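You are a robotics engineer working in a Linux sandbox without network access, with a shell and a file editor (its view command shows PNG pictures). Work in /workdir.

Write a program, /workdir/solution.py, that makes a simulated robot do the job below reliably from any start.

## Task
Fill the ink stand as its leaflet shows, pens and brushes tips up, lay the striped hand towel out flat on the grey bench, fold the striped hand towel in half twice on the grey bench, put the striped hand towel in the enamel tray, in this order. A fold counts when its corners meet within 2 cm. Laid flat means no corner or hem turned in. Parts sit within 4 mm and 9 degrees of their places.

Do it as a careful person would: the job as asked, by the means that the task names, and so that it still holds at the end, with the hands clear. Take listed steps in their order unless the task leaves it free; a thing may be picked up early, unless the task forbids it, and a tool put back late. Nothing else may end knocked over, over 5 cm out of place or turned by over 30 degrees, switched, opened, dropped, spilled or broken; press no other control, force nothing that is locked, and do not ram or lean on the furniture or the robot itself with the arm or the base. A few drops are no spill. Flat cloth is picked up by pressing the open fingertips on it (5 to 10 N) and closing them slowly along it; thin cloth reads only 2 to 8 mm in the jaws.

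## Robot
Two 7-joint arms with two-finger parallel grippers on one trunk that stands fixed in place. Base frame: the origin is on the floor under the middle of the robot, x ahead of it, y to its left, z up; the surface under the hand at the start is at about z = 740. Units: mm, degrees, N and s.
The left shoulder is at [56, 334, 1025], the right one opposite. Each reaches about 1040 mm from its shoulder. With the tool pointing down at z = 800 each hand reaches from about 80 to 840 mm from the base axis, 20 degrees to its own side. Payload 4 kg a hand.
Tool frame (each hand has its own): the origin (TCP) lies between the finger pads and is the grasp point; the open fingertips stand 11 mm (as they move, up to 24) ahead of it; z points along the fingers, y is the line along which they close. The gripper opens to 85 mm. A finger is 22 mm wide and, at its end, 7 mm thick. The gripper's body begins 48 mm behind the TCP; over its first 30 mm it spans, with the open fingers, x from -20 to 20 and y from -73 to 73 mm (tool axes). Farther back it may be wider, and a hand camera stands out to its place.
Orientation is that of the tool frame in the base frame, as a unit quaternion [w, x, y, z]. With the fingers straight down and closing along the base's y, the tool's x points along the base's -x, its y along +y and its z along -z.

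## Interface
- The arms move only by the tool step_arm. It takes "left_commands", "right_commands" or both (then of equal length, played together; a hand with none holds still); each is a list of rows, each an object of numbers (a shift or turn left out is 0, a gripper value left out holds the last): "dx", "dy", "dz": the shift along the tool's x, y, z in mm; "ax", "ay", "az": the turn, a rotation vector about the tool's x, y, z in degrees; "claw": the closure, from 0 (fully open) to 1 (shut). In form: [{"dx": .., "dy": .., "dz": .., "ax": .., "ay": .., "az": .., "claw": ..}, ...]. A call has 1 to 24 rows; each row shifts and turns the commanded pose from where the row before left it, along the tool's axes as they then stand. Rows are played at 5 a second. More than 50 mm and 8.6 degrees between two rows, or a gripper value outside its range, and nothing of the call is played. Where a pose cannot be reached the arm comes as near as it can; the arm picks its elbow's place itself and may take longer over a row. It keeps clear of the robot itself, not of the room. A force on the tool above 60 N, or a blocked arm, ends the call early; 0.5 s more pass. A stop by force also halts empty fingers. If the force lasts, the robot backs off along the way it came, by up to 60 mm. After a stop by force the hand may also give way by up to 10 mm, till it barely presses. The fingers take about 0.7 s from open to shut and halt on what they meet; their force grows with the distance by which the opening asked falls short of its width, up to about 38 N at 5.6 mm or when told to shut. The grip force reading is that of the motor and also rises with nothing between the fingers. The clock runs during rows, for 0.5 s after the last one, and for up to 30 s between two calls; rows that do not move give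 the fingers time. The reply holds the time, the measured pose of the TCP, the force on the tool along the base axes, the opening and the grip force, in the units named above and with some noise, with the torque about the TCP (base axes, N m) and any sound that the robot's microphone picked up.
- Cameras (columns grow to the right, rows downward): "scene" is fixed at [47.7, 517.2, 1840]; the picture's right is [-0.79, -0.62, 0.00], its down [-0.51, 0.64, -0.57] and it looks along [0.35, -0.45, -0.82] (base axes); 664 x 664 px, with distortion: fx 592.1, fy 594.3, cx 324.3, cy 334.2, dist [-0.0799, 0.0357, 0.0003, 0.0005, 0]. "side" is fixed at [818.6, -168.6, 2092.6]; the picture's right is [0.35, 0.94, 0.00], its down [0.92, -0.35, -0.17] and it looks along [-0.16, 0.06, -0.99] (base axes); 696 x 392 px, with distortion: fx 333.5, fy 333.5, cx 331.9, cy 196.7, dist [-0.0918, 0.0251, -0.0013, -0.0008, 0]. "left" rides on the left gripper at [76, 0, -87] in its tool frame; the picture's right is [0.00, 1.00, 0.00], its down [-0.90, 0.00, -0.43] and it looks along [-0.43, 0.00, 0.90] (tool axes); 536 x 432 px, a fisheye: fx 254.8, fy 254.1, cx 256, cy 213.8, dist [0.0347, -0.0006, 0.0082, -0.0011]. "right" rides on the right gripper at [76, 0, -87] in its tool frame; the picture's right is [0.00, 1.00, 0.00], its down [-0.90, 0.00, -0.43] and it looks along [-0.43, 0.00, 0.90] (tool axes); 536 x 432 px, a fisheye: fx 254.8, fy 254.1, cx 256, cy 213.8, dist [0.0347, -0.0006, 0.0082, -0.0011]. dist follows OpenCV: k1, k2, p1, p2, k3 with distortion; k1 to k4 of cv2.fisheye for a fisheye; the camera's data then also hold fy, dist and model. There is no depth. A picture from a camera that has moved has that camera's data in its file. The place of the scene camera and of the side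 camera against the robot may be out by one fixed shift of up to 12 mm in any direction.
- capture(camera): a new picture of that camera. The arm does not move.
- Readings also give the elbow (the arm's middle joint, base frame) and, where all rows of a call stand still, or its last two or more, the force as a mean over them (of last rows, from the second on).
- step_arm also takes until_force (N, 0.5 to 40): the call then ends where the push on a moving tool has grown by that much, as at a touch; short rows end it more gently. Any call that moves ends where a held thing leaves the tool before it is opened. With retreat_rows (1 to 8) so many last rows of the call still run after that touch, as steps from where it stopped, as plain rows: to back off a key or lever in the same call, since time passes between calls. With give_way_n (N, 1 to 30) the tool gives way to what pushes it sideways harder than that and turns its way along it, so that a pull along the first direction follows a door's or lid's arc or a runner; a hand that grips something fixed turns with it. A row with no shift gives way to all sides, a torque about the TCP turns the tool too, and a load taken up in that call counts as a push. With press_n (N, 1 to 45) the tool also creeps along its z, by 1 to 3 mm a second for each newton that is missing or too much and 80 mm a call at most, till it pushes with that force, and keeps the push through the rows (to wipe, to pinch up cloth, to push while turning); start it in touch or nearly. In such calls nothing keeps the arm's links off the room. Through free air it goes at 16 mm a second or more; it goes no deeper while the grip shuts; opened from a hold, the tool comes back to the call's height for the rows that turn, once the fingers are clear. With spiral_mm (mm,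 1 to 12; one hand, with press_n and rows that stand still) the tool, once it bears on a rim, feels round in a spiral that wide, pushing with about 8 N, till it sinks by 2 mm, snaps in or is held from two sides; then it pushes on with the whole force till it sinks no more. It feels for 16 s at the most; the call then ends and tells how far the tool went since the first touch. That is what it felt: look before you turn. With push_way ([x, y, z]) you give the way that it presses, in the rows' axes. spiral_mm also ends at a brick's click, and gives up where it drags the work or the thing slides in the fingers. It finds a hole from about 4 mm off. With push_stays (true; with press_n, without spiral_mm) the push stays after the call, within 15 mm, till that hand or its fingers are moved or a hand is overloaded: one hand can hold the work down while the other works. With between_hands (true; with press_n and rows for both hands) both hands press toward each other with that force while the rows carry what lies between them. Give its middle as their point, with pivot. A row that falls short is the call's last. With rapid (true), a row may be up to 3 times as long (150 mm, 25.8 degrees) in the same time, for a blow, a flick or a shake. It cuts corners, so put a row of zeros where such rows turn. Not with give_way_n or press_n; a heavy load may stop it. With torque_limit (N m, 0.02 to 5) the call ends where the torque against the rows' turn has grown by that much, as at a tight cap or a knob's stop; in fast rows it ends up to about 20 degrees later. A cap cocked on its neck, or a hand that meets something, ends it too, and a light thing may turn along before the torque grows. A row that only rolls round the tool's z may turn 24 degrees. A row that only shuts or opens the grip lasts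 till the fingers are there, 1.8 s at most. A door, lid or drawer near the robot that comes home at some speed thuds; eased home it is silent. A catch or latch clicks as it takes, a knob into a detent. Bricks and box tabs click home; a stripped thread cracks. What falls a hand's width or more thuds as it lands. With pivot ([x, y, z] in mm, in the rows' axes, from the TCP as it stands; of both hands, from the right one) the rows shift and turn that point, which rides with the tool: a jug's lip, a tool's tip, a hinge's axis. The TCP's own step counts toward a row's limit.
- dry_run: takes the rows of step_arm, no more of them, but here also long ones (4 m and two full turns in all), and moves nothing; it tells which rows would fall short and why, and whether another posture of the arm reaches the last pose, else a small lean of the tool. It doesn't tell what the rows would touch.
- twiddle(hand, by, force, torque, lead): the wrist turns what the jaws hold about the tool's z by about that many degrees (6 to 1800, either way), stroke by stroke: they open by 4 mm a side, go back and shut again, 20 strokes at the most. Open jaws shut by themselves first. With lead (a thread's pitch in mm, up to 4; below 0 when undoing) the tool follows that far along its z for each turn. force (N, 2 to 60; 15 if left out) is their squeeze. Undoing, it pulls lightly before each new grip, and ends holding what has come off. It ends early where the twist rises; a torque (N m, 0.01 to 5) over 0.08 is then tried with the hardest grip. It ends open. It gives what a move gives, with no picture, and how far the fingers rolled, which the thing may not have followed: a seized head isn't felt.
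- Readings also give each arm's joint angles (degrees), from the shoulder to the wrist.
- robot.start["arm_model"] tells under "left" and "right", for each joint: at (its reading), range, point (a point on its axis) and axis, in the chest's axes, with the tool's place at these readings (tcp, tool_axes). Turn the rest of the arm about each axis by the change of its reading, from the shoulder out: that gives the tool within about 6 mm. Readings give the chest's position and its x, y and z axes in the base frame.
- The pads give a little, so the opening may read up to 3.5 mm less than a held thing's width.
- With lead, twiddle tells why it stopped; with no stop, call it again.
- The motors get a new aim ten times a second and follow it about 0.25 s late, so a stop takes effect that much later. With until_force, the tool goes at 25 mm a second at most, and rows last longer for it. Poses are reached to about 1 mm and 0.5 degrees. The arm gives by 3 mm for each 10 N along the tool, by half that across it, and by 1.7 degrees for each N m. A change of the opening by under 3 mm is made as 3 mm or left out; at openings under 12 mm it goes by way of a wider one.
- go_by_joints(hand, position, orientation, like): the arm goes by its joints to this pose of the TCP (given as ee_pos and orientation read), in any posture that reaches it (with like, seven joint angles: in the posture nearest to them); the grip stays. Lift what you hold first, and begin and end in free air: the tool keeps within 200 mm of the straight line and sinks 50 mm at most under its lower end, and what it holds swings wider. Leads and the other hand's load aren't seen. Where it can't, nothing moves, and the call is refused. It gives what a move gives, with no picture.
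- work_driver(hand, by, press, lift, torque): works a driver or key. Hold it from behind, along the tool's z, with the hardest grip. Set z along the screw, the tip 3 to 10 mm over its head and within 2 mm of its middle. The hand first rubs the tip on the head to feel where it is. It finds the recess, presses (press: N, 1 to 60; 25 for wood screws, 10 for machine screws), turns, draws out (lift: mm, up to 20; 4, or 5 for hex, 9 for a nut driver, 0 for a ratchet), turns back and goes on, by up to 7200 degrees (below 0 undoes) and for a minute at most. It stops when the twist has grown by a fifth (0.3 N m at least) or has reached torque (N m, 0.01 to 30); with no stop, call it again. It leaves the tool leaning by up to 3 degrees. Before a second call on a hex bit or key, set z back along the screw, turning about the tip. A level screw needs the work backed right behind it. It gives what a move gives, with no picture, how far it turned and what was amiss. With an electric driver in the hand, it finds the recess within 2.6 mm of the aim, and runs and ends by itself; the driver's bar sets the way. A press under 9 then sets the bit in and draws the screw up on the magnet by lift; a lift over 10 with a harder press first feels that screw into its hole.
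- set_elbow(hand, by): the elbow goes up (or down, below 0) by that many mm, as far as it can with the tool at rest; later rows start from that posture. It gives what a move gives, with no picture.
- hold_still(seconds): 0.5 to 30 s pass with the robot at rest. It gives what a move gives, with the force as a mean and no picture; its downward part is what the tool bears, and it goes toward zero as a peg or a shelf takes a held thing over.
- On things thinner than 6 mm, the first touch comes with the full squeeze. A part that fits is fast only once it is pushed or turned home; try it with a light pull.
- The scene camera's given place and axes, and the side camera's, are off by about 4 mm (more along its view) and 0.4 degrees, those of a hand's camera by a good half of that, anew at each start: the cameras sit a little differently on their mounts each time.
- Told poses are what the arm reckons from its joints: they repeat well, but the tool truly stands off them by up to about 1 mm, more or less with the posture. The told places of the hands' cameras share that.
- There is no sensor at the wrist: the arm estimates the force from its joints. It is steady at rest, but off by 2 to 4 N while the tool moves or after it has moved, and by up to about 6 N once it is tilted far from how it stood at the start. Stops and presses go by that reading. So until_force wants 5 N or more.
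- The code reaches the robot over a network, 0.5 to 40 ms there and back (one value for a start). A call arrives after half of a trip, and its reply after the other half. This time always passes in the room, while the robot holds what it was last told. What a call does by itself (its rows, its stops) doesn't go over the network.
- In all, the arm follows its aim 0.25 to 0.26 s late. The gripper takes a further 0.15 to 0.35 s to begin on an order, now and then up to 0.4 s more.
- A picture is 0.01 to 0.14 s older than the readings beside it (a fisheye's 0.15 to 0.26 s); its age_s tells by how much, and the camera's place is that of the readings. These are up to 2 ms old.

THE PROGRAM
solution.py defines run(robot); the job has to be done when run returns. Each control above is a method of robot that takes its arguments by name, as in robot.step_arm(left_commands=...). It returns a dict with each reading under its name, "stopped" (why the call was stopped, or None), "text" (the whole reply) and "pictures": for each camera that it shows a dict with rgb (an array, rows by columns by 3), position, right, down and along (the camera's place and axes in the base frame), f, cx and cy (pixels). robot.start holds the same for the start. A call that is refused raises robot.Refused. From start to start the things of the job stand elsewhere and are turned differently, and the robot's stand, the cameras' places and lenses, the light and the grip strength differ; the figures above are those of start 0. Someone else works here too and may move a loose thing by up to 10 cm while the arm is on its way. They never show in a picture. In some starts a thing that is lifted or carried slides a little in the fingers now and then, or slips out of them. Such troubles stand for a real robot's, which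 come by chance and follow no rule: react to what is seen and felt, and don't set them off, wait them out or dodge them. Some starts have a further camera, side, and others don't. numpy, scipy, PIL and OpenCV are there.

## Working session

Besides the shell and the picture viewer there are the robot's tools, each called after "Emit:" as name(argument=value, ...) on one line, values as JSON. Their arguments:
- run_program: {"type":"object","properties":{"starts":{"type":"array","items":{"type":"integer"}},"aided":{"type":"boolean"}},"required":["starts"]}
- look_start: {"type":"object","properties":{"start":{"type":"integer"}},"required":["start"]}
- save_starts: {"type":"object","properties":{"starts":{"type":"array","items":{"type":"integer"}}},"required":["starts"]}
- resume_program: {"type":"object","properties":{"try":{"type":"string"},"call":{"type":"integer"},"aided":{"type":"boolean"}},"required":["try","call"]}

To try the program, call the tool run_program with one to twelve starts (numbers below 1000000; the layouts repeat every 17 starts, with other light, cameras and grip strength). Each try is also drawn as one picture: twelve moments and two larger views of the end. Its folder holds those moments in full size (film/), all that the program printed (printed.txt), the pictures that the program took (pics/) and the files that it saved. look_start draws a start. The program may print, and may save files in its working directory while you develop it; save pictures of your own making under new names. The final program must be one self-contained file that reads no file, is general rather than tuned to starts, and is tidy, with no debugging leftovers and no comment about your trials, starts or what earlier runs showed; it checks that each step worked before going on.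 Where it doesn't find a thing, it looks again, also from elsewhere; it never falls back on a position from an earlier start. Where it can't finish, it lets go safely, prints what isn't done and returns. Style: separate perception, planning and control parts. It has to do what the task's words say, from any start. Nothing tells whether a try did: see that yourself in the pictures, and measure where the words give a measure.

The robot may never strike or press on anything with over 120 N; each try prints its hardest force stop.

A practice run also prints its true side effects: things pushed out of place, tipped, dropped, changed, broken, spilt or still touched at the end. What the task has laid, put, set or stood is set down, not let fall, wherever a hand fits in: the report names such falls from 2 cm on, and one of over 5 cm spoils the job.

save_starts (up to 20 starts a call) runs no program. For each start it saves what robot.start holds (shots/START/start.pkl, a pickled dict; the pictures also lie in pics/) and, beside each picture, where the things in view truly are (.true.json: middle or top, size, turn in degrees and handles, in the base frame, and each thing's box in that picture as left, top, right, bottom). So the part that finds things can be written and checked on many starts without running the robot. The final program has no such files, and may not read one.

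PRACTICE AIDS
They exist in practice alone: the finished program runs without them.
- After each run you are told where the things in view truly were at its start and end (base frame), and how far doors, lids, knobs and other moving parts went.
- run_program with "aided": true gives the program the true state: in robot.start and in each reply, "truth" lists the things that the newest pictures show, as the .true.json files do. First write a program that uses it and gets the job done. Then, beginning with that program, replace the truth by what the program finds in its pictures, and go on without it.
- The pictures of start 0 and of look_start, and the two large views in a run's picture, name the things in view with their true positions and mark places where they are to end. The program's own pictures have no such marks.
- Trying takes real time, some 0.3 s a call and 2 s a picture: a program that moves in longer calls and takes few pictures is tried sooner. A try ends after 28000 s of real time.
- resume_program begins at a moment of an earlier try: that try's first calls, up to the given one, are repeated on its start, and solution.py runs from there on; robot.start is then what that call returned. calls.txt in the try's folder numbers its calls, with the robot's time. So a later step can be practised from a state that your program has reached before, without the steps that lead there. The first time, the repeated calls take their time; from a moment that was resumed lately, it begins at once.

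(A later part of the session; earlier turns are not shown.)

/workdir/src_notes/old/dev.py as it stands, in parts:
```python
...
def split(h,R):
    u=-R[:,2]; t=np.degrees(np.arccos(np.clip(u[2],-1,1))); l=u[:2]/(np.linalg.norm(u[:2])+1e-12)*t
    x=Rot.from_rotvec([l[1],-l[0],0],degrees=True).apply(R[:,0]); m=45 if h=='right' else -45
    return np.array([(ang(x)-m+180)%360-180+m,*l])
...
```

Emit:
run_program(starts=[1000,1001,1002,1003,1004,1005,1006,1007,1008,1009,1010,1011], aided=false)

```text
start 1000: the program ran to its end; ended at 899 s after 510 calls; force stops 0; side effects: none; picture: runs/080_start1000/film.png
truly, at the start (base frame, mm): ink stand middle [558.0, -126.0, 753.0], turned -83.0 degrees; black ink bottle middle [425.0, 54.0, 767.0], turned -86.0 degrees; red ink bottle middle [486.0, 359.0, 756.0], turned 1.0 degrees; blue ink bottle middle [596.0, 103.0, 767.0], turned -174.0 degrees; rinsing pot middle [532.0, 232.0, 775.0], turned -121.0 degrees; green dip pen middle [350.0, 214.0, 764.0], turned 0.0 degrees; orange dip pen middle [264.0, 214.0, 764.0], turned 0.0 degrees; purple ink brush middle [393.0, 214.0, 764.0], turned 0.0 degrees; yellow ink brush middle [307.0, 214.0, 764.0], turned 0.0 degrees; striped hand towel middle [357.0, -59.0, 759.0], its own corners [[297.0, -148.0, 741.0], [290.0, -10.0, 741.0], [347.0, -76.0, 792.0], [429.0, -133.0, 741.0]], 27% lying open; grey bench top [586.0, -116.0, 740.0], turned -90.0 degrees; towel tray top [365.0, -411.0, 744.0], turned -93.0 degrees; ink stand leaflet middle [800.0, -123.0, 873.0], turned -85.0 degrees; pen board middle [396.0, 214.0, 749.0], turned -90.0 degrees; enamel tray middle [365.0, -411.0, 752.0], turned -93.0 degrees
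truly, at the end (base frame, mm): ink stand middle [557.0, -122.0, 753.0], turned -83.0 degrees; black ink bottle middle [529.0, -40.0, 773.0], turned -83.0 degrees; red ink bottle middle [535.0, -94.0, 773.0], turned 98.0 degrees; blue ink bottle middle [542.0, -148.0, 773.0], turned -173.0 degrees; rinsing pot middle [548.0, -203.0, 772.0], turned -158.0 degrees; green dip pen middle [577.0, -35.0, 821.0], turned 157.0 degrees; orange dip pen middle [583.0, -89.0, 821.0], turned -142.0 degrees; purple ink brush middle [590.0, -142.0, 821.0], turned 158.0 degrees; yellow ink brush middle [597.0, -198.0, 821.0], turned -144.0 degrees; striped hand towel middle [330.0, -407.0, 749.0], its own corners [[264.0, -332.0, 751.0], [256.0, -332.0, 746.0], [259.0, -334.0, 745.0], [273.0, -321.0, 745.0]], 27% lying open; grey bench top [586.0, -116.0, 740.0], turned -90.0 degrees; towel tray top [365.0, -411.0, 744.0], turned -93.0 degrees; enamel tray middle [365.0, -411.0, 752.0], turned -93.0 degrees; pen board middle [396.0, 214.0, 749.0], turned -90.0 degrees

start 1001: the program ran to its end; ended at 1988 s after 956 calls; force stops 0; side effects: none; picture: runs/080_start1001/film.png
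truly, at the start (base frame, mm): ink stand middle [677.0, -92.0, 753.0], turned -103.0 degrees; black ink bottle middle [648.0, 216.0, 776.0], turned -166.0 degrees; red ink bottle middle [654.0, 301.0, 776.0], turned 132.0 degrees; blue ink bottle middle [670.0, 128.0, 767.0], turned 129.0 degrees; rinsing pot middle [595.0, 82.0, 766.0], turned 118.0 degrees; green dip pen middle [452.0, 270.0, 764.0], turned -1.0 degrees; orange dip pen middle [366.0, 270.0, 764.0], turned -1.0 degrees; purple ink brush middle [495.0, 269.0, 764.0], turned -1.0 degrees; yellow ink brush middle [409.0, 270.0, 764.0], turned -1.0 degrees; striped hand towel middle [549.0, -81.0, 761.0], its own corners [[499.0, -171.0, 743.0], [492.0, -28.0, 741.0], [521.0, -72.0, 787.0], [620.0, -167.0, 778.0]], 26% lying open; grey bench top [686.0, -66.0, 740.0], turned -90.0 degrees; towel tray top [484.0, -349.0, 744.0], turned -89.0 degrees; pen board middle [498.0, 269.0, 749.0], turned -91.0 degrees; enamel tray middle [484.0, -349.0, 752.0], turned -89.0 degrees; ink stand leaflet middle [911.0, -45.0, 873.0], turned -101.0 degrees
truly, at the end (base frame, mm): ink stand middle [671.0, -98.0, 753.0], turned -104.0 degrees; black ink bottle middle [675.0, -12.0, 773.0], turned 76.0 degrees; red ink bottle middle [661.0, -64.0, 773.0], turned 76.0 degrees; blue ink bottle middle [648.0, -117.0, 773.0], turned 76.0 degrees; rinsing pot middle [634.0, -172.0, 772.0], turned 60.0 degrees; green dip pen middle [721.0, -24.0, 821.0], turned 154.0 degrees; orange dip pen middle [708.0, -76.0, 821.0], turned 136.0 degrees; purple ink brush middle [695.0, -128.0, 821.0], turned 134.0 degrees; yellow ink brush middle [681.0, -183.0, 821.0], turned 134.0 degrees; striped hand towel middle [431.0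, -30.0, 746.0], its own corners [[383.0, 64.0, 741.0], [363.0, 36.0, 744.0], [366.0, 53.0, 742.0], [379.0, 54.0, 741.0]], 26% lying open; grey bench top [686.0, -66.0, 740.0], turned -90.0 degrees; towel tray top [484.0, -349.0, 744.0], turned -89.0 degrees; enamel tray middle [484.0, -349.0, 752.0], turned -89.0 degrees; pen board middle [498.0, 269.0, 749.0], turned -91.0 degrees
The towel did not come out well and is laid out anew.
The towel did not come out well and is laid out anew.
The towel did not come out well and is laid out anew.
The towel did not come out well and is laid out anew.
Stopped, the time is up. Not done: lay out the towel, fold it twice and put it in the tray; see that the ink stand is still filled.

start 1002: the program ran to its end; ended at 684 s after 466 calls; force stops 0; side effects: none; picture: runs/080_start1002/film.png
truly, at the start (base frame, mm): ink stand middle [594.0, -109.0, 753.0], turned -92.0 degrees; black ink bottle middle [471.0, -50.0, 767.0], turned 149.0 degrees; red ink bottle middle [723.0, 132.0, 767.0], turned 99.0 degrees; blue ink bottle middle [621.0, 173.0, 767.0], turned -66.0 degrees; rinsing pot middle [463.0, 31.0, 766.0], turned -92.0 degrees; green dip pen middle [350.0, 214.0, 764.0], turned 0.0 degrees; orange dip pen middle [264.0, 214.0, 764.0], turned 0.0 degrees; purple ink brush middle [393.0, 214.0, 764.0], turned 0.0 degrees; yellow ink brush middle [307.0, 214.0, 764.0], turned 0.0 degrees; striped hand towel middle [456.0, -114.0, 762.0], its own corners [[435.0, -197.0, 742.0], [389.0, -49.0, 741.0], [417.0, -168.0, 794.0], [546.0, -171.0, 766.0]], 21% lying open; grey bench top [586.0, -116.0, 740.0], turned -90.0 degrees; towel tray top [362.0, -401.0, 744.0], turned -92.0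 degrees; ink stand leaflet middle [808.0, -145.0, 873.0], turned -89.0 degrees; pen board middle [396.0, 214.0, 749.0], turned -90.0 degrees; enamel tray middle [362.0, -401.0, 752.0], turned -92.0 degrees
truly, at the end (base frame, mm): ink stand middle [594.0, -109.0, 753.0], turned -92.0 degrees; black ink bottle middle [577.0, -24.0, 773.0], turned 88.0 degrees; red ink bottle middle [576.0, -78.0, 773.0], turned -91.0 degrees; blue ink bottle middle [575.0, -132.0, 773.0], turned -92.0 degrees; rinsing pot middle [574.0, -188.0, 772.0], turned -137.0 degrees; green dip pen middle [626.0, -26.0, 821.0], turned 151.0 degrees; orange dip pen middle [624.0, -80.0, 821.0], turned -180.0 degrees; purple ink brush middle [623.0, -134.0, 821.0], turned -151.0 degrees; yellow ink brush middle [621.0, -190.0, 821.0], turned 180.0 degrees; striped hand towel middle [400.0, -276.0, 770.0], its own corners [[367.0, -199.0, 741.0], [367.0, -250.0, 746.0], [471.0, -306.0, 765.0], [409.0, -213.0, 742.0]], 15% lying open; grey bench top [586.0, -116.0, 740.0], turned -90.0 degrees; towel tray top [362.0, -401.0, 744.0], turned -92.0 degrees; enamel tray middle [362.0, -401.0, 752.0], turned -92.0 degrees; pen board middle [396.0, 214.0, 749.0], turned -90.0 degrees
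Stopped, the towel was not found on the bench. Not done: lay out the towel, fold it twice and put it in the tray; see that the ink stand is still filled.

start 1003: the program ran to its end; ended at 1702 s after 875 calls; force stops 0; side effects: none; picture: runs/080_start1003/film.png
truly, at the start (base frame, mm): ink stand middle [611.0, -91.0, 753.0], turned -88.0 degrees; black ink bottle middle [573.0, 121.0, 767.0], turned 173.0 degrees; red ink bottle middle [510.0, 210.0, 776.0], turned 140.0 degrees; blue ink bottle middle [513.0, 38.0, 767.0], turned 111.0 degrees; rinsing pot middle [354.0, 93.0, 766.0], turned 96.0 degrees; green dip pen middle [400.0, 264.0, 764.0], turned 0.0 degrees; orange dip pen middle [314.0, 264.0, 764.0], turned 0.0 degrees; purple ink brush middle [443.0, 264.0, 764.0], turned 0.0 degrees; yellow ink brush middle [357.0, 264.0, 764.0], turned 0.0 degrees; striped hand towel middle [462.0, -129.0, 759.0], its own corners [[419.0, -226.0, 741.0], [402.0, -89.0, 741.0], [450.0, -117.0, 813.0], [540.0, -206.0, 741.0]], 27% lying open; grey bench top [636.0, -66.0, 740.0], turned -90.0 degrees; towel tray top [411.0, -347.0, 744.0], turned -81.0 degrees; pen board middle [446.0, 264.0, 749.0], turned -90.0 degrees; enamel tray middle [411.0, -347.0, 752.0], turned -81.0 degrees
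truly, at the end (base frame, mm): ink stand middle [604.0, -91.0, 753.0], turned -89.0 degrees; black ink bottle middle [585.0, -7.0, 773.0], turned 91.0 degrees; red ink bottle middle [586.0, -61.0, 773.0], turned 91.0 degrees; blue ink bottle middle [586.0, -114.0, 773.0], turned 91.0 degrees; rinsing pot middle [587.0, -170.0, 772.0], turned 37.0 degrees; green dip pen middle [633.0, -6.0, 821.0], turned 116.0 degrees; orange dip pen middle [634.0, -60.0, 821.0], turned 91.0 degrees; purple ink brush middle [635.0, -114.0, 821.0], turned 93.0 degrees; yellow ink brush middle [636.0, -170.0, 821.0], turned 151.0 degrees; striped hand towel middle [362.0, -124.0, 751.0], its own corners [[448.0, -235.0, 741.0], [316.0, 1.0, 741.0], [403.0, 18.0, 746.0], [419.0, -288.0, 745.0]], 43% lying open; grey bench top [636.0, -66.0, 740.0], turned -90.0 degrees; towel tray top [411.0, -347.0, 744.0], turned -81.0 degrees; enamel tray middle [411.0, -347.0, 752.0], turned -81.0 degrees; pen board middle [446.0, 264.0, 749.0], turned -90.0 degrees
The towel did not come out well and is laid out anew.
The towel did not come out well and is laid out anew.
Stopped, the time is up. Not done: lay out the towel, fold it twice and put it in the tray; see that the ink stand is still filled.

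start 1004: the program ran to its end; ended at 1669 s after 843 calls; force stops 0; side effects: none; picture: runs/080_start1004/film.png
truly, at the start (base frame, mm): ink stand middle [559.0, -173.0, 753.0], turned -97.0 degrees; black ink bottle middle [459.0, 220.0, 776.0], turned 89.0 degrees; red ink bottle middle [541.0, -1.0, 767.0], turned -51.0 degrees; blue ink bottle middle [310.0, -133.0, 767.0], turned -135.0 degrees; rinsing pot middle [458.0, 20.0, 766.0], turned -59.0 degrees; green dip pen middle [356.0, 172.0, 764.0], turned -1.0 degrees; orange dip pen middle [270.0, 174.0, 764.0], turned -1.0 degrees; purple ink brush middle [399.0, 171.0, 764.0], turned -1.0 degrees; yellow ink brush middle [313.0, 173.0, 764.0], turned -1.0 degrees; striped hand towel middle [446.0, -133.0, 765.0], its own corners [[399.0, -217.0, 743.0], [418.0, -66.0, 741.0], [408.0, -119.0, 786.0], [514.0, -206.0, 773.0]], 28% lying open; grey bench top [586.0, -166.0, 740.0], turned -90.0 degrees; towel tray top [359.0, -486.0, 744.0], turned -107.0 degrees; pen board middle [402.0, 171.0, 749.0], turned -91.0 degrees; ink stand leaflet middle [797.0, -168.0, 873.0], turned -105.0 degrees
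truly, at the end (base frame, mm): ink stand middle [555.0, -169.0, 753.0], turned -100.0 degrees; black ink bottle middle [552.0, -83.0, 773.0], turned -10.0 degrees; red ink bottle middle [543.0, -136.0, 773.0], turned -100.0 degrees; blue ink bottle middle [533.0, -189.0, 773.0], turned 170.0 degrees; rinsing pot middle [523.0, -244.0, 772.0], turned -110.0 degrees; green dip pen middle [599.0, -92.0, 821.0], turned 20.0 degrees; orange dip pen middle [590.0, -145.0, 821.0], turned 140.0 degrees; purple ink brush middle [581.0, -198.0, 821.0], turned 140.0 degrees; yellow ink brush middle [570.0, -253.0, 821.0], turned 137.0 degrees; striped hand towel middle [331.0, -471.0, 750.0], its own corners [[291.0, -378.0, 753.0], [305.0, -374.0, 761.0], [288.0, -385.0, 754.0], [296.0, -376.0, 755.0]], 25% lying open; grey bench top [586.0, -166.0, 740.0], turned -90.0 degrees; towel tray top [359.0, -486.0, 744.0], turned -107.0 degrees; enamel tray middle [359.0, -486.0, 752.0], turned -107.0 degrees

start 1005: the program ran to its end; ended at 1572 s after 831 calls; force stops 0; side effects: none; picture: runs/080_start1005/film.png
truly, at the start (base frame, mm): ink stand middle [582.0, -105.0, 753.0], turned -89.0 degrees; black ink bottle middle [495.0, -174.0, 767.0], turned 141.0 degrees; red ink bottle middle [601.0, 121.0, 767.0], turned 116.0 degrees; blue ink bottle middle [451.0, -1.0, 767.0], turned -92.0 degrees; rinsing pot middle [290.0, -40.0, 766.0], turned -84.0 degrees; green dip pen middle [350.0, 214.0, 764.0], turned 0.0 degrees; orange dip pen middle [264.0, 214.0, 764.0], turned 0.0 degrees; purple ink brush middle [393.0, 214.0, 764.0], turned 0.0 degrees; yellow ink brush middle [307.0, 214.0, 764.0], turned 0.0 degrees; striped hand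 towel middle [450.0, -105.0, 763.0], its own corners [[406.0, -195.0, 741.0], [373.0, -62.0, 741.0], [432.0, -48.0, 790.0], [509.0, -148.0, 741.0]], 24% lying open; grey bench top [586.0, -116.0, 740.0], turned -90.0 degrees; towel tray top [395.0, -401.0, 744.0], turned -91.0 degrees; pen board middle [396.0, 214.0, 749.0], turned -90.0 degrees; ink stand leaflet middle [782.0, -114.0, 873.0], turned -101.0 degrees; enamel tray middle [395.0, -401.0, 752.0], turned -91.0 degrees
truly, at the end (base frame, mm): ink stand middle [579.0, -107.0, 753.0], turned -90.0 degrees; black ink bottle middle [561.0, -24.0, 773.0], turned 90.0 degrees; red ink bottle middle [561.0, -77.0, 773.0], turned 90.0 degrees; blue ink bottle middle [561.0, -132.0, 773.0], turned -90.0 degrees; rinsing pot middle [561.0, -188.0, 772.0], turned -128.0 degrees; green dip pen middle [609.0, -24.0, 821.0], turned 118.0 degrees; orange dip pen middle [609.0, -78.0, 821.0], turned 150.0 degrees; purple ink brush middle [609.0, -131.0, 821.0], turned -180.0 degrees; yellow ink brush middle [608.0, -188.0, 821.0], turned 88.0 degrees; striped hand towel middle [368.0, -407.0, 750.0], its own corners [[301.0, -328.0, 755.0], [314.0, -327.0, 751.0], [307.0, -329.0, 747.0], [303.0, -331.0, 752.0]], 24% lying open; grey bench top [586.0, -116.0, 740.0], turned -90.0 degrees; towel tray top [395.0, -401.0, 744.0], turned -91.0 degrees; enamel tray middle [395.0, -401.0, 752.0], turned -91.0 degrees; pen board middle [397.0, 214.0, 749.0], turned -90.0 degrees

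start 1006: the program ran to its end; ended at 1643 s after 834 calls; force stops 0; side effects: none; picture: runs/080_start1006/film.png
truly, at the start (base frame, mm): ink stand middle [569.0, -115.0, 753.0], turned -81.0 degrees; black ink bottle middle [601.0, 91.0, 767.0], turned -55.0 degrees; red ink bottle middle [404.0, -17.0, 767.0], turned -155.0 degrees; blue ink bottle middle [585.0, 317.0, 767.0], turned -38.0 degrees; rinsing pot middle [276.0, -66.0, 766.0], turned -177.0 degrees; green dip pen middle [350.0, 214.0, 764.0], turned 0.0 degrees; orange dip pen middle [264.0, 214.0, 764.0], turned 0.0 degrees; purple ink brush middle [393.0, 214.0, 764.0], turned 0.0 degrees; yellow ink brush middle [307.0, 214.0, 764.0], turned 0.0 degrees; striped hand towel middle [433.0, -120.0, 761.0], its own corners [[373.0, -206.0, 743.0], [366.0, -68.0, 741.0], [447.0, -57.0, 805.0], [507.0, -225.0, 741.0]], 30% lying open; grey bench top [586.0, -116.0, 740.0], turned -90.0 degrees; towel tray top [356.0, -421.0, 744.0], turned -91.0 degrees; pen board middle [396.0, 214.0, 749.0], turned -90.0 degrees; ink stand leaflet middle [787.0, -122.0, 873.0], turned -91.0 degrees; enamel tray middle [356.0, -421.0, 752.0], turned -91.0 degrees
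truly, at the end (base frame, mm): ink stand middle [567.0, -114.0, 753.0], turned -81.0 degrees; black ink bottle middle [537.0, -34.0, 773.0], turned -81.0 degrees; red ink bottle middle [545.0, -87.0, 773.0], turned -170.0 degrees; blue ink bottle middle [553.0, -140.0, 773.0], turned -80.0 degrees; rinsing pot middle [562.0, -195.0, 772.0], turned 147.0 degrees; green dip pen middle [584.0, -26.0, 821.0], turned 161.0 degrees; orange dip pen middle [592.0, -80.0, 821.0], turned -138.0 degrees; purple ink brush middle [601.0, -133.0, 821.0], turned -168.0 degrees; yellow ink brush middle [610.0, -188.0, 821.0], turned 41.0 degrees; striped hand towel middle [440.0, -109.0, 747.0], its own corners [[416.0, 82.0, 750.0], [377.0, -251.0, 752.0], [445.0, -293.0, 741.0], [380.0, 7.0, 741.0]], 44% lying open; grey bench top [586.0, -116.0, 740.0], turned -90.0 degrees; towel tray top [356.0, -421.0, 744.0], turned -91.0 degrees; enamel tray middle [356.0, -421.0, 752.0], turned -91.0 degrees; pen board middle [396.0, 214.0, 749.0], turned -90.0 degrees
The towel did not come out well and is laid out anew.
Stopped, the time is up. Not done: lay out the towel, fold it twice and put it in the tray; see that the ink stand is still filled.

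start 1007: the program ran to its end; ended at 1162 s after 636 calls; force stops 0; side effects: none; picture: runs/080_start1007/film.png
truly, at the start (base frame, mm): ink stand middle [629.0, -116.0, 753.0], turned -87.0 degrees; black ink bottle middle [526.0, 335.0, 771.0], turned -30.0 degrees; red ink bottle middle [519.0, -4.0, 767.0], turned 71.0 degrees; blue ink bottle middle [328.0, 55.0, 767.0], turned -20.0 degrees; rinsing pot middle [515.0, 418.0, 766.0], turned 74.0 degrees; green dip pen middle [400.0, 214.0, 764.0], turned 0.0 degrees; orange dip pen middle [314.0, 214.0, 764.0], turned 0.0 degrees; purple ink brush middle [443.0, 214.0, 764.0], turned 0.0 degrees; yellow ink brush middle [357.0, 214.0, 764.0], turned 0.0 degrees; striped hand towel middle [403.0, -103.0, 761.0], its own corners [[358.0, -192.0, 741.0], [338.0, -52.0, 741.0], [359.0, -82.0, 790.0], [483.0, -204.0, 741.0]], 28% lying open; grey bench top [636.0, -116.0, 740.0], turned -90.0 degrees; towel tray top [410.0, -419.0, 744.0], turned -106.0 degrees; pen board middle [446.0, 214.0, 749.0], turned -90.0 degrees; enamel tray middle [410.0, -419.0, 752.0], turned -106.0 degrees; ink stand leaflet middle [867.0, -121.0, 873.0], turned -98.0 degrees
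truly, at the end (base frame, mm): ink stand middle [634.0, -117.0, 753.0], turned -88.0 degrees; black ink bottle middle [613.0, -33.0, 773.0], turned -88.0 degrees; red ink bottle middle [615.0, -88.0, 773.0], turned 2.0 degrees; blue ink bottle middle [617.0, -142.0, 773.0], turned -88.0 degrees; rinsing pot middle [619.0, -198.0, 772.0], turned -30.0 degrees; green dip pen middle [661.0, -32.0, 821.0], turned 94.0 degrees; orange dip pen middle [663.0, -86.0, 821.0], turned 123.0 degrees; purple ink brush middle [665.0, -140.0, 821.0], turned 93.0 degrees; yellow ink brush middle [667.0, -196.0, 821.0], turned 31.0 degrees; striped hand towel middle [376.0, -414.0, 750.0], its own corners [[341.0, -320.0, 751.0], [326.0, -323.0, 748.0], [328.0, -326.0, 746.0], [340.0, -321.0, 745.0]], 25% lying open; grey bench top [636.0, -116.0, 740.0], turned -90.0 degrees; towel tray top [410.0, -419.0, 744.0], turned -106.0 degrees; enamel tray middle [410.0, -419.0, 752.0], turned -106.0 degrees; pen board middle [446.0, 214.0, 749.0], turned -90.0 degrees
The towel did not come out well and is laid out anew.

start 1008: the program ran to its end; ended at 799 s after 477 calls; force stops 0; side effects: none; picture: runs/080_start1008/film.png
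truly, at the start (base frame, mm): ink stand middle [595.0, -133.0, 753.0], turned -91.0 degrees; black ink bottle middle [555.0, 386.0, 767.0], turned -17.0 degrees; red ink bottle middle [404.0, 14.0, 767.0], turned 55.0 degrees; blue ink bottle middle [496.0, -1.0, 767.0], turned -21.0 degrees; rinsing pot middle [605.0, 59.0, 766.0], turned -117.0 degrees; green dip pen middle [350.0, 214.0, 764.0], turned 0.0 degrees; orange dip pen middle [264.0, 214.0, 764.0], turned 0.0 degrees; purple ink brush middle [393.0, 214.0, 764.0], turned 0.0 degrees; yellow ink brush middle [307.0, 214.0, 764.0], turned 0.0 degrees; striped hand towel middle [421.0, -167.0, 760.0], its own corners [[389.0, -258.0, 742.0], [346.0, -129.0, 741.0], [479.0, -118.0, 808.0], [502.0, -243.0, 741.0]], 28% lying open; grey bench top [586.0, -116.0, 740.0], turned -90.0 degrees; towel tray top [364.0, -427.0, 744.0], turned -93.0 degrees; pen board middle [396.0, 214.0, 749.0], turned -90.0 degrees; ink stand leaflet middle [819.0, -111.0, 873.0], turned -93.0 degrees
truly, at the end (base frame, mm): ink stand middle [595.0, -134.0, 753.0], turned -92.0 degrees; black ink bottle middle [581.0, -49.0, 773.0], turned -93.0 degrees; red ink bottle middle [578.0, -103.0, 773.0], turned -4.0 degrees; blue ink bottle middle [576.0, -157.0, 773.0], turned -94.0 degrees; rinsing pot middle [573.0, -214.0, 772.0], turned -150.0 degrees; green dip pen middle [629.0, -51.0, 821.0], turned 85.0 degrees; orange dip pen middle [626.0, -105.0, 821.0], turned 83.0 degrees; purple ink brush middle [624.0, -159.0, 821.0], turned 86.0 degrees; yellow ink brush middle [621.0, -215.0, 821.0], turned 86.0 degrees; striped hand towel middle [338.0, -421.0, 751.0], its own corners [[265.0, -348.0, 745.0], [272.0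, -344.0, 747.0], [281.0, -331.0, 753.0], [315.0, -332.0, 769.0]], 26% lying open; grey bench top [586.0, -116.0, 740.0], turned -90.0 degrees; towel tray top [364.0, -427.0, 744.0], turned -93.0 degrees; enamel tray middle [364.0, -427.0, 752.0], turned -93.0 degrees; pen board middle [396.0, 214.0, 749.0], turned -90.0 degrees

start 1009: the program ran to its end; ended at 1797 s after 931 calls; force stops 0; side effects: none; picture: runs/080_start1009/film.png
truly, at the start (base frame, mm): ink stand middle [588.0, -126.0, 753.0], turned -93.0 degrees; black ink bottle middle [444.0, 257.0, 776.0], turned 50.0 degrees; red ink bottle middle [328.0, 43.0, 767.0], turned -32.0 degrees; blue ink bottle middle [447.0, 371.0, 767.0], turned 6.0 degrees; rinsing pot middle [479.0, -71.0, 766.0], turned -72.0 degrees; green dip pen middle [350.0, 214.0, 764.0], turned 0.0 degrees; orange dip pen middle [264.0, 214.0, 764.0], turned 0.0 degrees; purple ink brush middle [393.0, 214.0, 764.0], turned 0.0 degrees; yellow ink brush middle [307.0, 214.0, 764.0], turned 0.0 degrees; striped hand towel middle [438.0, -164.0, 757.0], its own corners [[425.0, -241.0, 741.0], [366.0, -105.0, 741.0], [389.0, -154.0, 761.0], [522.0, -240.0, 741.0]], 26% lying open; grey bench top [586.0, -116.0, 740.0], turned -90.0 degrees; towel tray top [385.0, -402.0, 744.0], turned -105.0 degrees; pen board middle [396.0, 214.0, 749.0], turned -90.0 degrees; enamel tray middle [385.0, -402.0, 752.0], turned -105.0 degrees; ink stand leaflet middle [823.0, -106.0, 873.0], turned -89.0 degrees
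truly, at the end (base frame, mm): ink stand middle [587.0, -128.0, 753.0], turned -92.0 degrees; black ink bottle middle [572.0, -44.0, 773.0], turned -2.0 degrees; red ink bottle middle [570.0, -98.0, 773.0], turned -92.0 degrees; blue ink bottle middle [568.0, -152.0, 773.0], turned -92.0 degrees; rinsing pot middle [566.0, -209.0, 772.0], turned -104.0 degrees; green dip pen middle [620.0, -45.0, 821.0], turned -152.0 degrees; orange dip pen middle [618.0, -99.0, 821.0], turned 87.0 degrees; purple ink brush middle [616.0, -153.0, 821.0], turned 148.0 degrees; yellow ink brush middle [614.0, -209.0, 821.0], turned 89.0 degrees; striped hand towel middle [256.0, -80.0, 727.0], its own corners [[369.0, 95.0, 741.0], [368.0, -257.0, 741.0], [176.0, -254.0, 664.0], [201.0, 86.0, 677.0]], 73% lying open; grey bench top [586.0, -116.0, 740.0], turned -90.0 degrees; towel tray top [385.0, -402.0, 744.0], turned -105.0 degrees; enamel tray middle [385.0, -402.0, 752.0], turned -105.0 degrees; pen board middle [396.0, 214.0, 749.0], turned -90.0 degrees
The towel did not come out well and is laid out anew.
Stopped, the time is up. Not done: lay out the towel, fold it twice and put it in the tray; see that the ink stand is still filled.

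start 1010: the program ran to its end; ended at 700 s after 529 calls; force stops 0; side effects: none; picture: runs/080_start1010/film.png
truly, at the start (base frame, mm): ink stand middle [574.0, -222.0, 753.0], turned -86.0 degrees; black ink bottle middle [687.0, 35.0, 767.0], turned 56.0 degrees; red ink bottle middle [446.0, 246.0, 767.0], turned 120.0 degrees; blue ink bottle middle [557.0, -28.0, 767.0], turned 144.0 degrees; rinsing pot middle [432.0, -104.0, 766.0], turned 32.0 degrees; green dip pen middle [350.0, 114.0, 764.0], turned 0.0 degrees; orange dip pen middle [264.0, 114.0, 764.0], turned 0.0 degrees; purple ink brush middle [393.0, 114.0, 764.0], turned 0.0 degrees; yellow ink brush middle [307.0, 114.0, 764.0], turned 0.0 degrees; striped hand towel middle [393.0, -174.0, 763.0], its own corners [[365.0, -265.0, 741.0], [336.0, -101.0, 742.0], [425.0, -104.0, 796.0], [490.0, -241.0, 741.0]], 24% lying open; grey bench top [586.0, -216.0, 740.0], turned -90.0 degrees; towel tray top [376.0, -530.0, 744.0], turned -92.0 degrees; pen board middle [396.0, 114.0, 749.0], turned -90.0 degrees
truly, at the end (base frame, mm): ink stand middle [573.0, -223.0, 753.0], turned -86.0 degrees; black ink bottle middle [692.0, -31.0, 756.0], turned 35.0 degrees; red ink bottle middle [554.0, -194.0, 773.0], turned 94.0 degrees; blue ink bottle middle [557.0, -249.0, 773.0], turned 93.0 degrees; rinsing pot middle [560.0, -304.0, 772.0], turned 5.0 degrees; green dip pen middle [598.0, -138.0, 821.0], turned -147.0 degrees; orange dip pen middle [317.0, -69.0, 746.0], turned -150.0 degrees; purple ink brush middle [605.0, -245.0, 821.0], turned 94.0 degrees; yellow ink brush middle [608.0, -301.0, 821.0], turned 153.0 degrees; striped hand towel middle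 [320.0, -292.0, 759.0], its own corners [[313.0, -378.0, 742.0], [321.0, -267.0, 741.0], [408.0, -220.0, 741.0], [349.0, -298.0, 741.0]], 19% lying open; grey bench top [586.0, -216.0, 740.0], turned -90.0 degrees; towel tray top [376.0, -530.0, 744.0], turned -92.0 degrees; enamel tray middle [376.0, -530.0, 752.0], turned -92.0 degrees
Stopped, not in the ink stand: black ink bottle, orange dip pen. Not done: fill the ink stand; lay out the towel, fold it twice and put it in the tray; see that the ink stand is still filled.

start 1011: the program ran to its end; ended at 1849 s after 915 calls; force stops 0; side effects: none; picture: runs/080_start1011/film.png
truly, at the start (base frame, mm): ink stand middle [689.0, -97.0, 753.0], turned -109.0 degrees; black ink bottle middle [626.0, 167.0, 776.0], turned 43.0 degrees; red ink bottle middle [747.0, 168.0, 767.0], turned 107.0 degrees; blue ink bottle middle [570.0, 15.0, 767.0], turned -106.0 degrees; rinsing pot middle [509.0, 58.0, 766.0], turned -49.0 degrees; green dip pen middle [450.0, 214.0, 764.0], turned 0.0 degrees; orange dip pen middle [364.0, 214.0, 764.0], turned 0.0 degrees; purple ink brush middle [493.0, 214.0, 764.0], turned 0.0 degrees; yellow ink brush middle [407.0, 214.0, 764.0], turned 0.0 degrees; striped hand towel middle [506.0, -53.0, 758.0], its own corners [[443.0, -141.0, 742.0], [441.0, 3.0, 741.0], [492.0, -75.0, 795.0], [589.0, -147.0, 741.0]], 29% lying open; grey bench top [686.0, -116.0, 740.0], turned -90.0 degrees; towel tray top [465.0, -421.0, 744.0], turned -87.0 degrees; pen board middle [496.0, 214.0, 749.0], turned -90.0 degrees; enamel tray middle [465.0, -421.0, 752.0], turned -87.0 degrees; ink stand leaflet middle [891.0, -103.0, 873.0], turned -93.0 degrees
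truly, at the end (base frame, mm): ink stand middle [685.0, -98.0, 753.0], turned -111.0 degrees; black ink bottle middle [699.0, -13.0, 773.0], turned -21.0 degrees; red ink bottle middle [679.0, -64.0, 773.0], turned -22.0 degrees; blue ink bottle middle [659.0, -114.0, 773.0], turned 159.0 degrees; rinsing pot middle [639.0, -166.0, 772.0], turned -116.0 degrees; green dip pen middle [743.0, -31.0, 821.0], turned 102.0 degrees; orange dip pen middle [723.0, -81.0, 821.0], turned 67.0 degrees; purple ink brush middle [704.0, -131.0, 821.0], turned 132.0 degrees; yellow ink brush middle [684.0, -184.0, 821.0], turned 129.0 degrees; striped hand towel middle [435.0, -203.0, 753.0], its own corners [[381.0, -278.0, 741.0], [435.0, -96.0, 748.0], [455.0, -49.0, 755.0], [447.0, -356.0, 798.0]], 39% lying open; grey bench top [686.0, -116.0, 740.0], turned -90.0 degrees; towel tray top [465.0, -421.0, 744.0], turned -87.0 degrees; enamel tray middle [465.0, -421.0, 752.0], turned -87.0 degrees; pen board middle [496.0, 214.0, 749.0], turned -90.0 degrees
The towel did not come out well and is laid out anew.
The towel did not come out well and is laid out anew.
Stopped, the time is up. Not done: lay out the towel, fold it twice and put it in the tray; see that the ink stand is still filled.
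```

```bash
cd /workdir; sed -i 's/^SECONDS_ALLOWED = .*/SECONDS_ALLOWED = 25000.0/' src/e1_work.py; ./mk.sh; python3 - <<'E'
import cv2,glob,numpy as np
def last(s,idx):
    f=[x for x in sorted(glob.glob('runs/080_start%d/pics/*.png'%s)) if '/000_' not in x]; out=[]
    for i in idx:
        im=cv2.resize(cv2.imread(f[i]),(400,322)); cv2.putText(im,'%d %s'%(s,f[i].split('/')[-1][:-4]),(5,20),0,.6,(0,0,255),2); out.append(im)
    return np.hstack(out)
cv2.imwrite('v/a.jpg',np.vstack([last(1002,(-7,-6,-4,-1)),last(1008,(-5,-4,-3,-1)),last(1010,(-9,-6,-4,-1))]))
E
tail -5 runs/080_start1002/calls.txt | cut -c1-200; cat src/b3_scene.py | sed -n 38,113p; ls runs/080_start1002/pics | tail -4; cat $(ls runs/080_start1002/pics/*.json | tail -1) | head -c 900
```

```text
462 679.0 s step_arm
463 680.0 s hold_still
464 680.0 s capture
465 681.2 s step_arm
466 683.5 s step_arm

    def towel_seen(self, cloth):
        """Where the towel lay before, the bench is bare now."""
        if self.towel is not None:
            self.bare |= grown(self.towel, 8) & self.bench
        mask = cloth.plan.values(cloth.mask, self.plan.xy) > 0.5
        self.towel = mask if mask.any() else None

    def towel_moved(self, place):
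        """Till it is seen again, the towel is taken to lie about a place."""
        if self.towel is not None:
            self.bare |= grown(self.towel, 8) & self.bench
        self.towel = self.plan.inside(footprint(place, (200.0, 260.0)))

    def seat_of(self, part, turned=0.0):
        return level_frame(self.stand.place(at(part.seat, 0.0)), SEAT_Z, self.stand.yaw + turned)


SURVEY_LOW, SURVEY_HIGH = (150.0, -860.0), (1000.0, 580.0)


def find_bench(plan, before):
    """The mask of the bench's top and the x of its front edge, which things may hide in part."""
    grey = opened(closed(coloured(plan, "bench"), 2), 6)
    bench = hull_of(blobs(grey, 1)[0]) if before is None else grown(before.bench, 4)
    columns = (grey & bench).any(0) & (np.abs(plan.xy[0, :, 1] - plan.xy[bench][:, 1].mean()) < 450.0)
    front = float(np.percentile(plan.xy[(grey & bench)[:, columns].argmax(0), 0, 0], 30))
    return (bench if before is None else before.bench) & (plan.xy[..., 0] >= front), front


def read_scene(views, before):
    """Make a Scene from views that cover the bench. A stand, tray or board that does not show now is taken to be where it was `before`."""
    plan = Plan(views, SURVEY_LOW, SURVEY_HIGH, BENCH_Z + 20.0, 2.0)
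    ground = Plan(views, SURVEY_LOW, SURVEY_HIGH, BENCH_Z, 2.0)
    bench, front = find_bench(ground, before)
    leaflet, behind = find_leaflet(plan)
    board, board_size = find_board(plan)
    shaded = (np.abs(plan.tones[..., 1:]) < 0.06).all(-1) & (plan.tones[..., 0] < 0.27) & (plan.tones[..., 0] > -0.4)
    scene = Scene(plan, bench, closed(shaded & plan.seen, 3) & bench, front, leaflet, behind, find_stand(plan, behind),
                  board, board_size, find_tray(plan, behind | ~grown(bench, 20)))
    if before is not None:
        scene.stand, scene.tray, scene.seated = scene.stand or before.stand, scene.tray or before.tray, before.seated
        if board is None:
            scene.board, scene.board_size = before.board, before.board_size
    scene.towel = find_towel(plan, scene.furniture(plan))
    for part in PARTS:
        if part not in scene.seated:
            scene.spots[part] = loose_spots(part, views, scene, SURVEY_LOW, SURVEY_HIGH)
    return scene


def loose_spots(part, views, scene, low, high):
    """Places on the bench where a part may be; those on the stand or the towel come last."""
    spots = part_spots(part, views, low, high, lambda plan: ~scene.resample(shrunk(scene.bench, 5) & ~scene.behind, plan))
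    inner = shrunk(scene.towel, 8) if scene.towel is not None else np.zeros_like(scene.bench)

    def doubt(spot):
        return (scene.floor_under(spot) == STAND_TOP) + float(scene.plan.values(inner, spot))

    return sorted(spots, key=doubt)


def shows_seated(view, scene, part):
    """Whether the part shows where its seat would put it."""
    seat = scene.seat_of(part)
    if part.shape is POT:
        found = fit_pot([view], seat.point[:2], (SEAT_Z,))
        return found is not None and distance(found.point, seat.point) < 5.0
    points = np.outer(np.arange(60.0, 101.0, 4.0), UP) if part.shape is PEN else ring_points(6.0, BOTTLE.height)
    pixels = view.project(seat.place(points))
    light, red, blue = view.sample(view.tones, pixels).T
    if part.colour == "black":
        return bool(np.mean((np.abs(red - 0.03) < 0.1) & (light < 0.0)) > 0.7)
    return bool(view.sample(grown(coloured(view, part.colour), 1).astype(np.float32), pixels).mean() > 0.6)


509_right.json
509_right.png
513_right.json
513_right.png
{"position": [489.2, -68.2, 1178.0], "right": [-0.0002, -1.0, -0.0003], "down": [-0.9833, 0.0001, 0.1822], "along": [-0.1822, 0.0003, -0.9833], "f": 254.8, "cx": 256.0, "cy": 213.8, "fy": 254.1, "dist": [0.0347, -0.0006, 0.0082, -0.0011], "model": "fisheye", "age_s": 0.202}
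```

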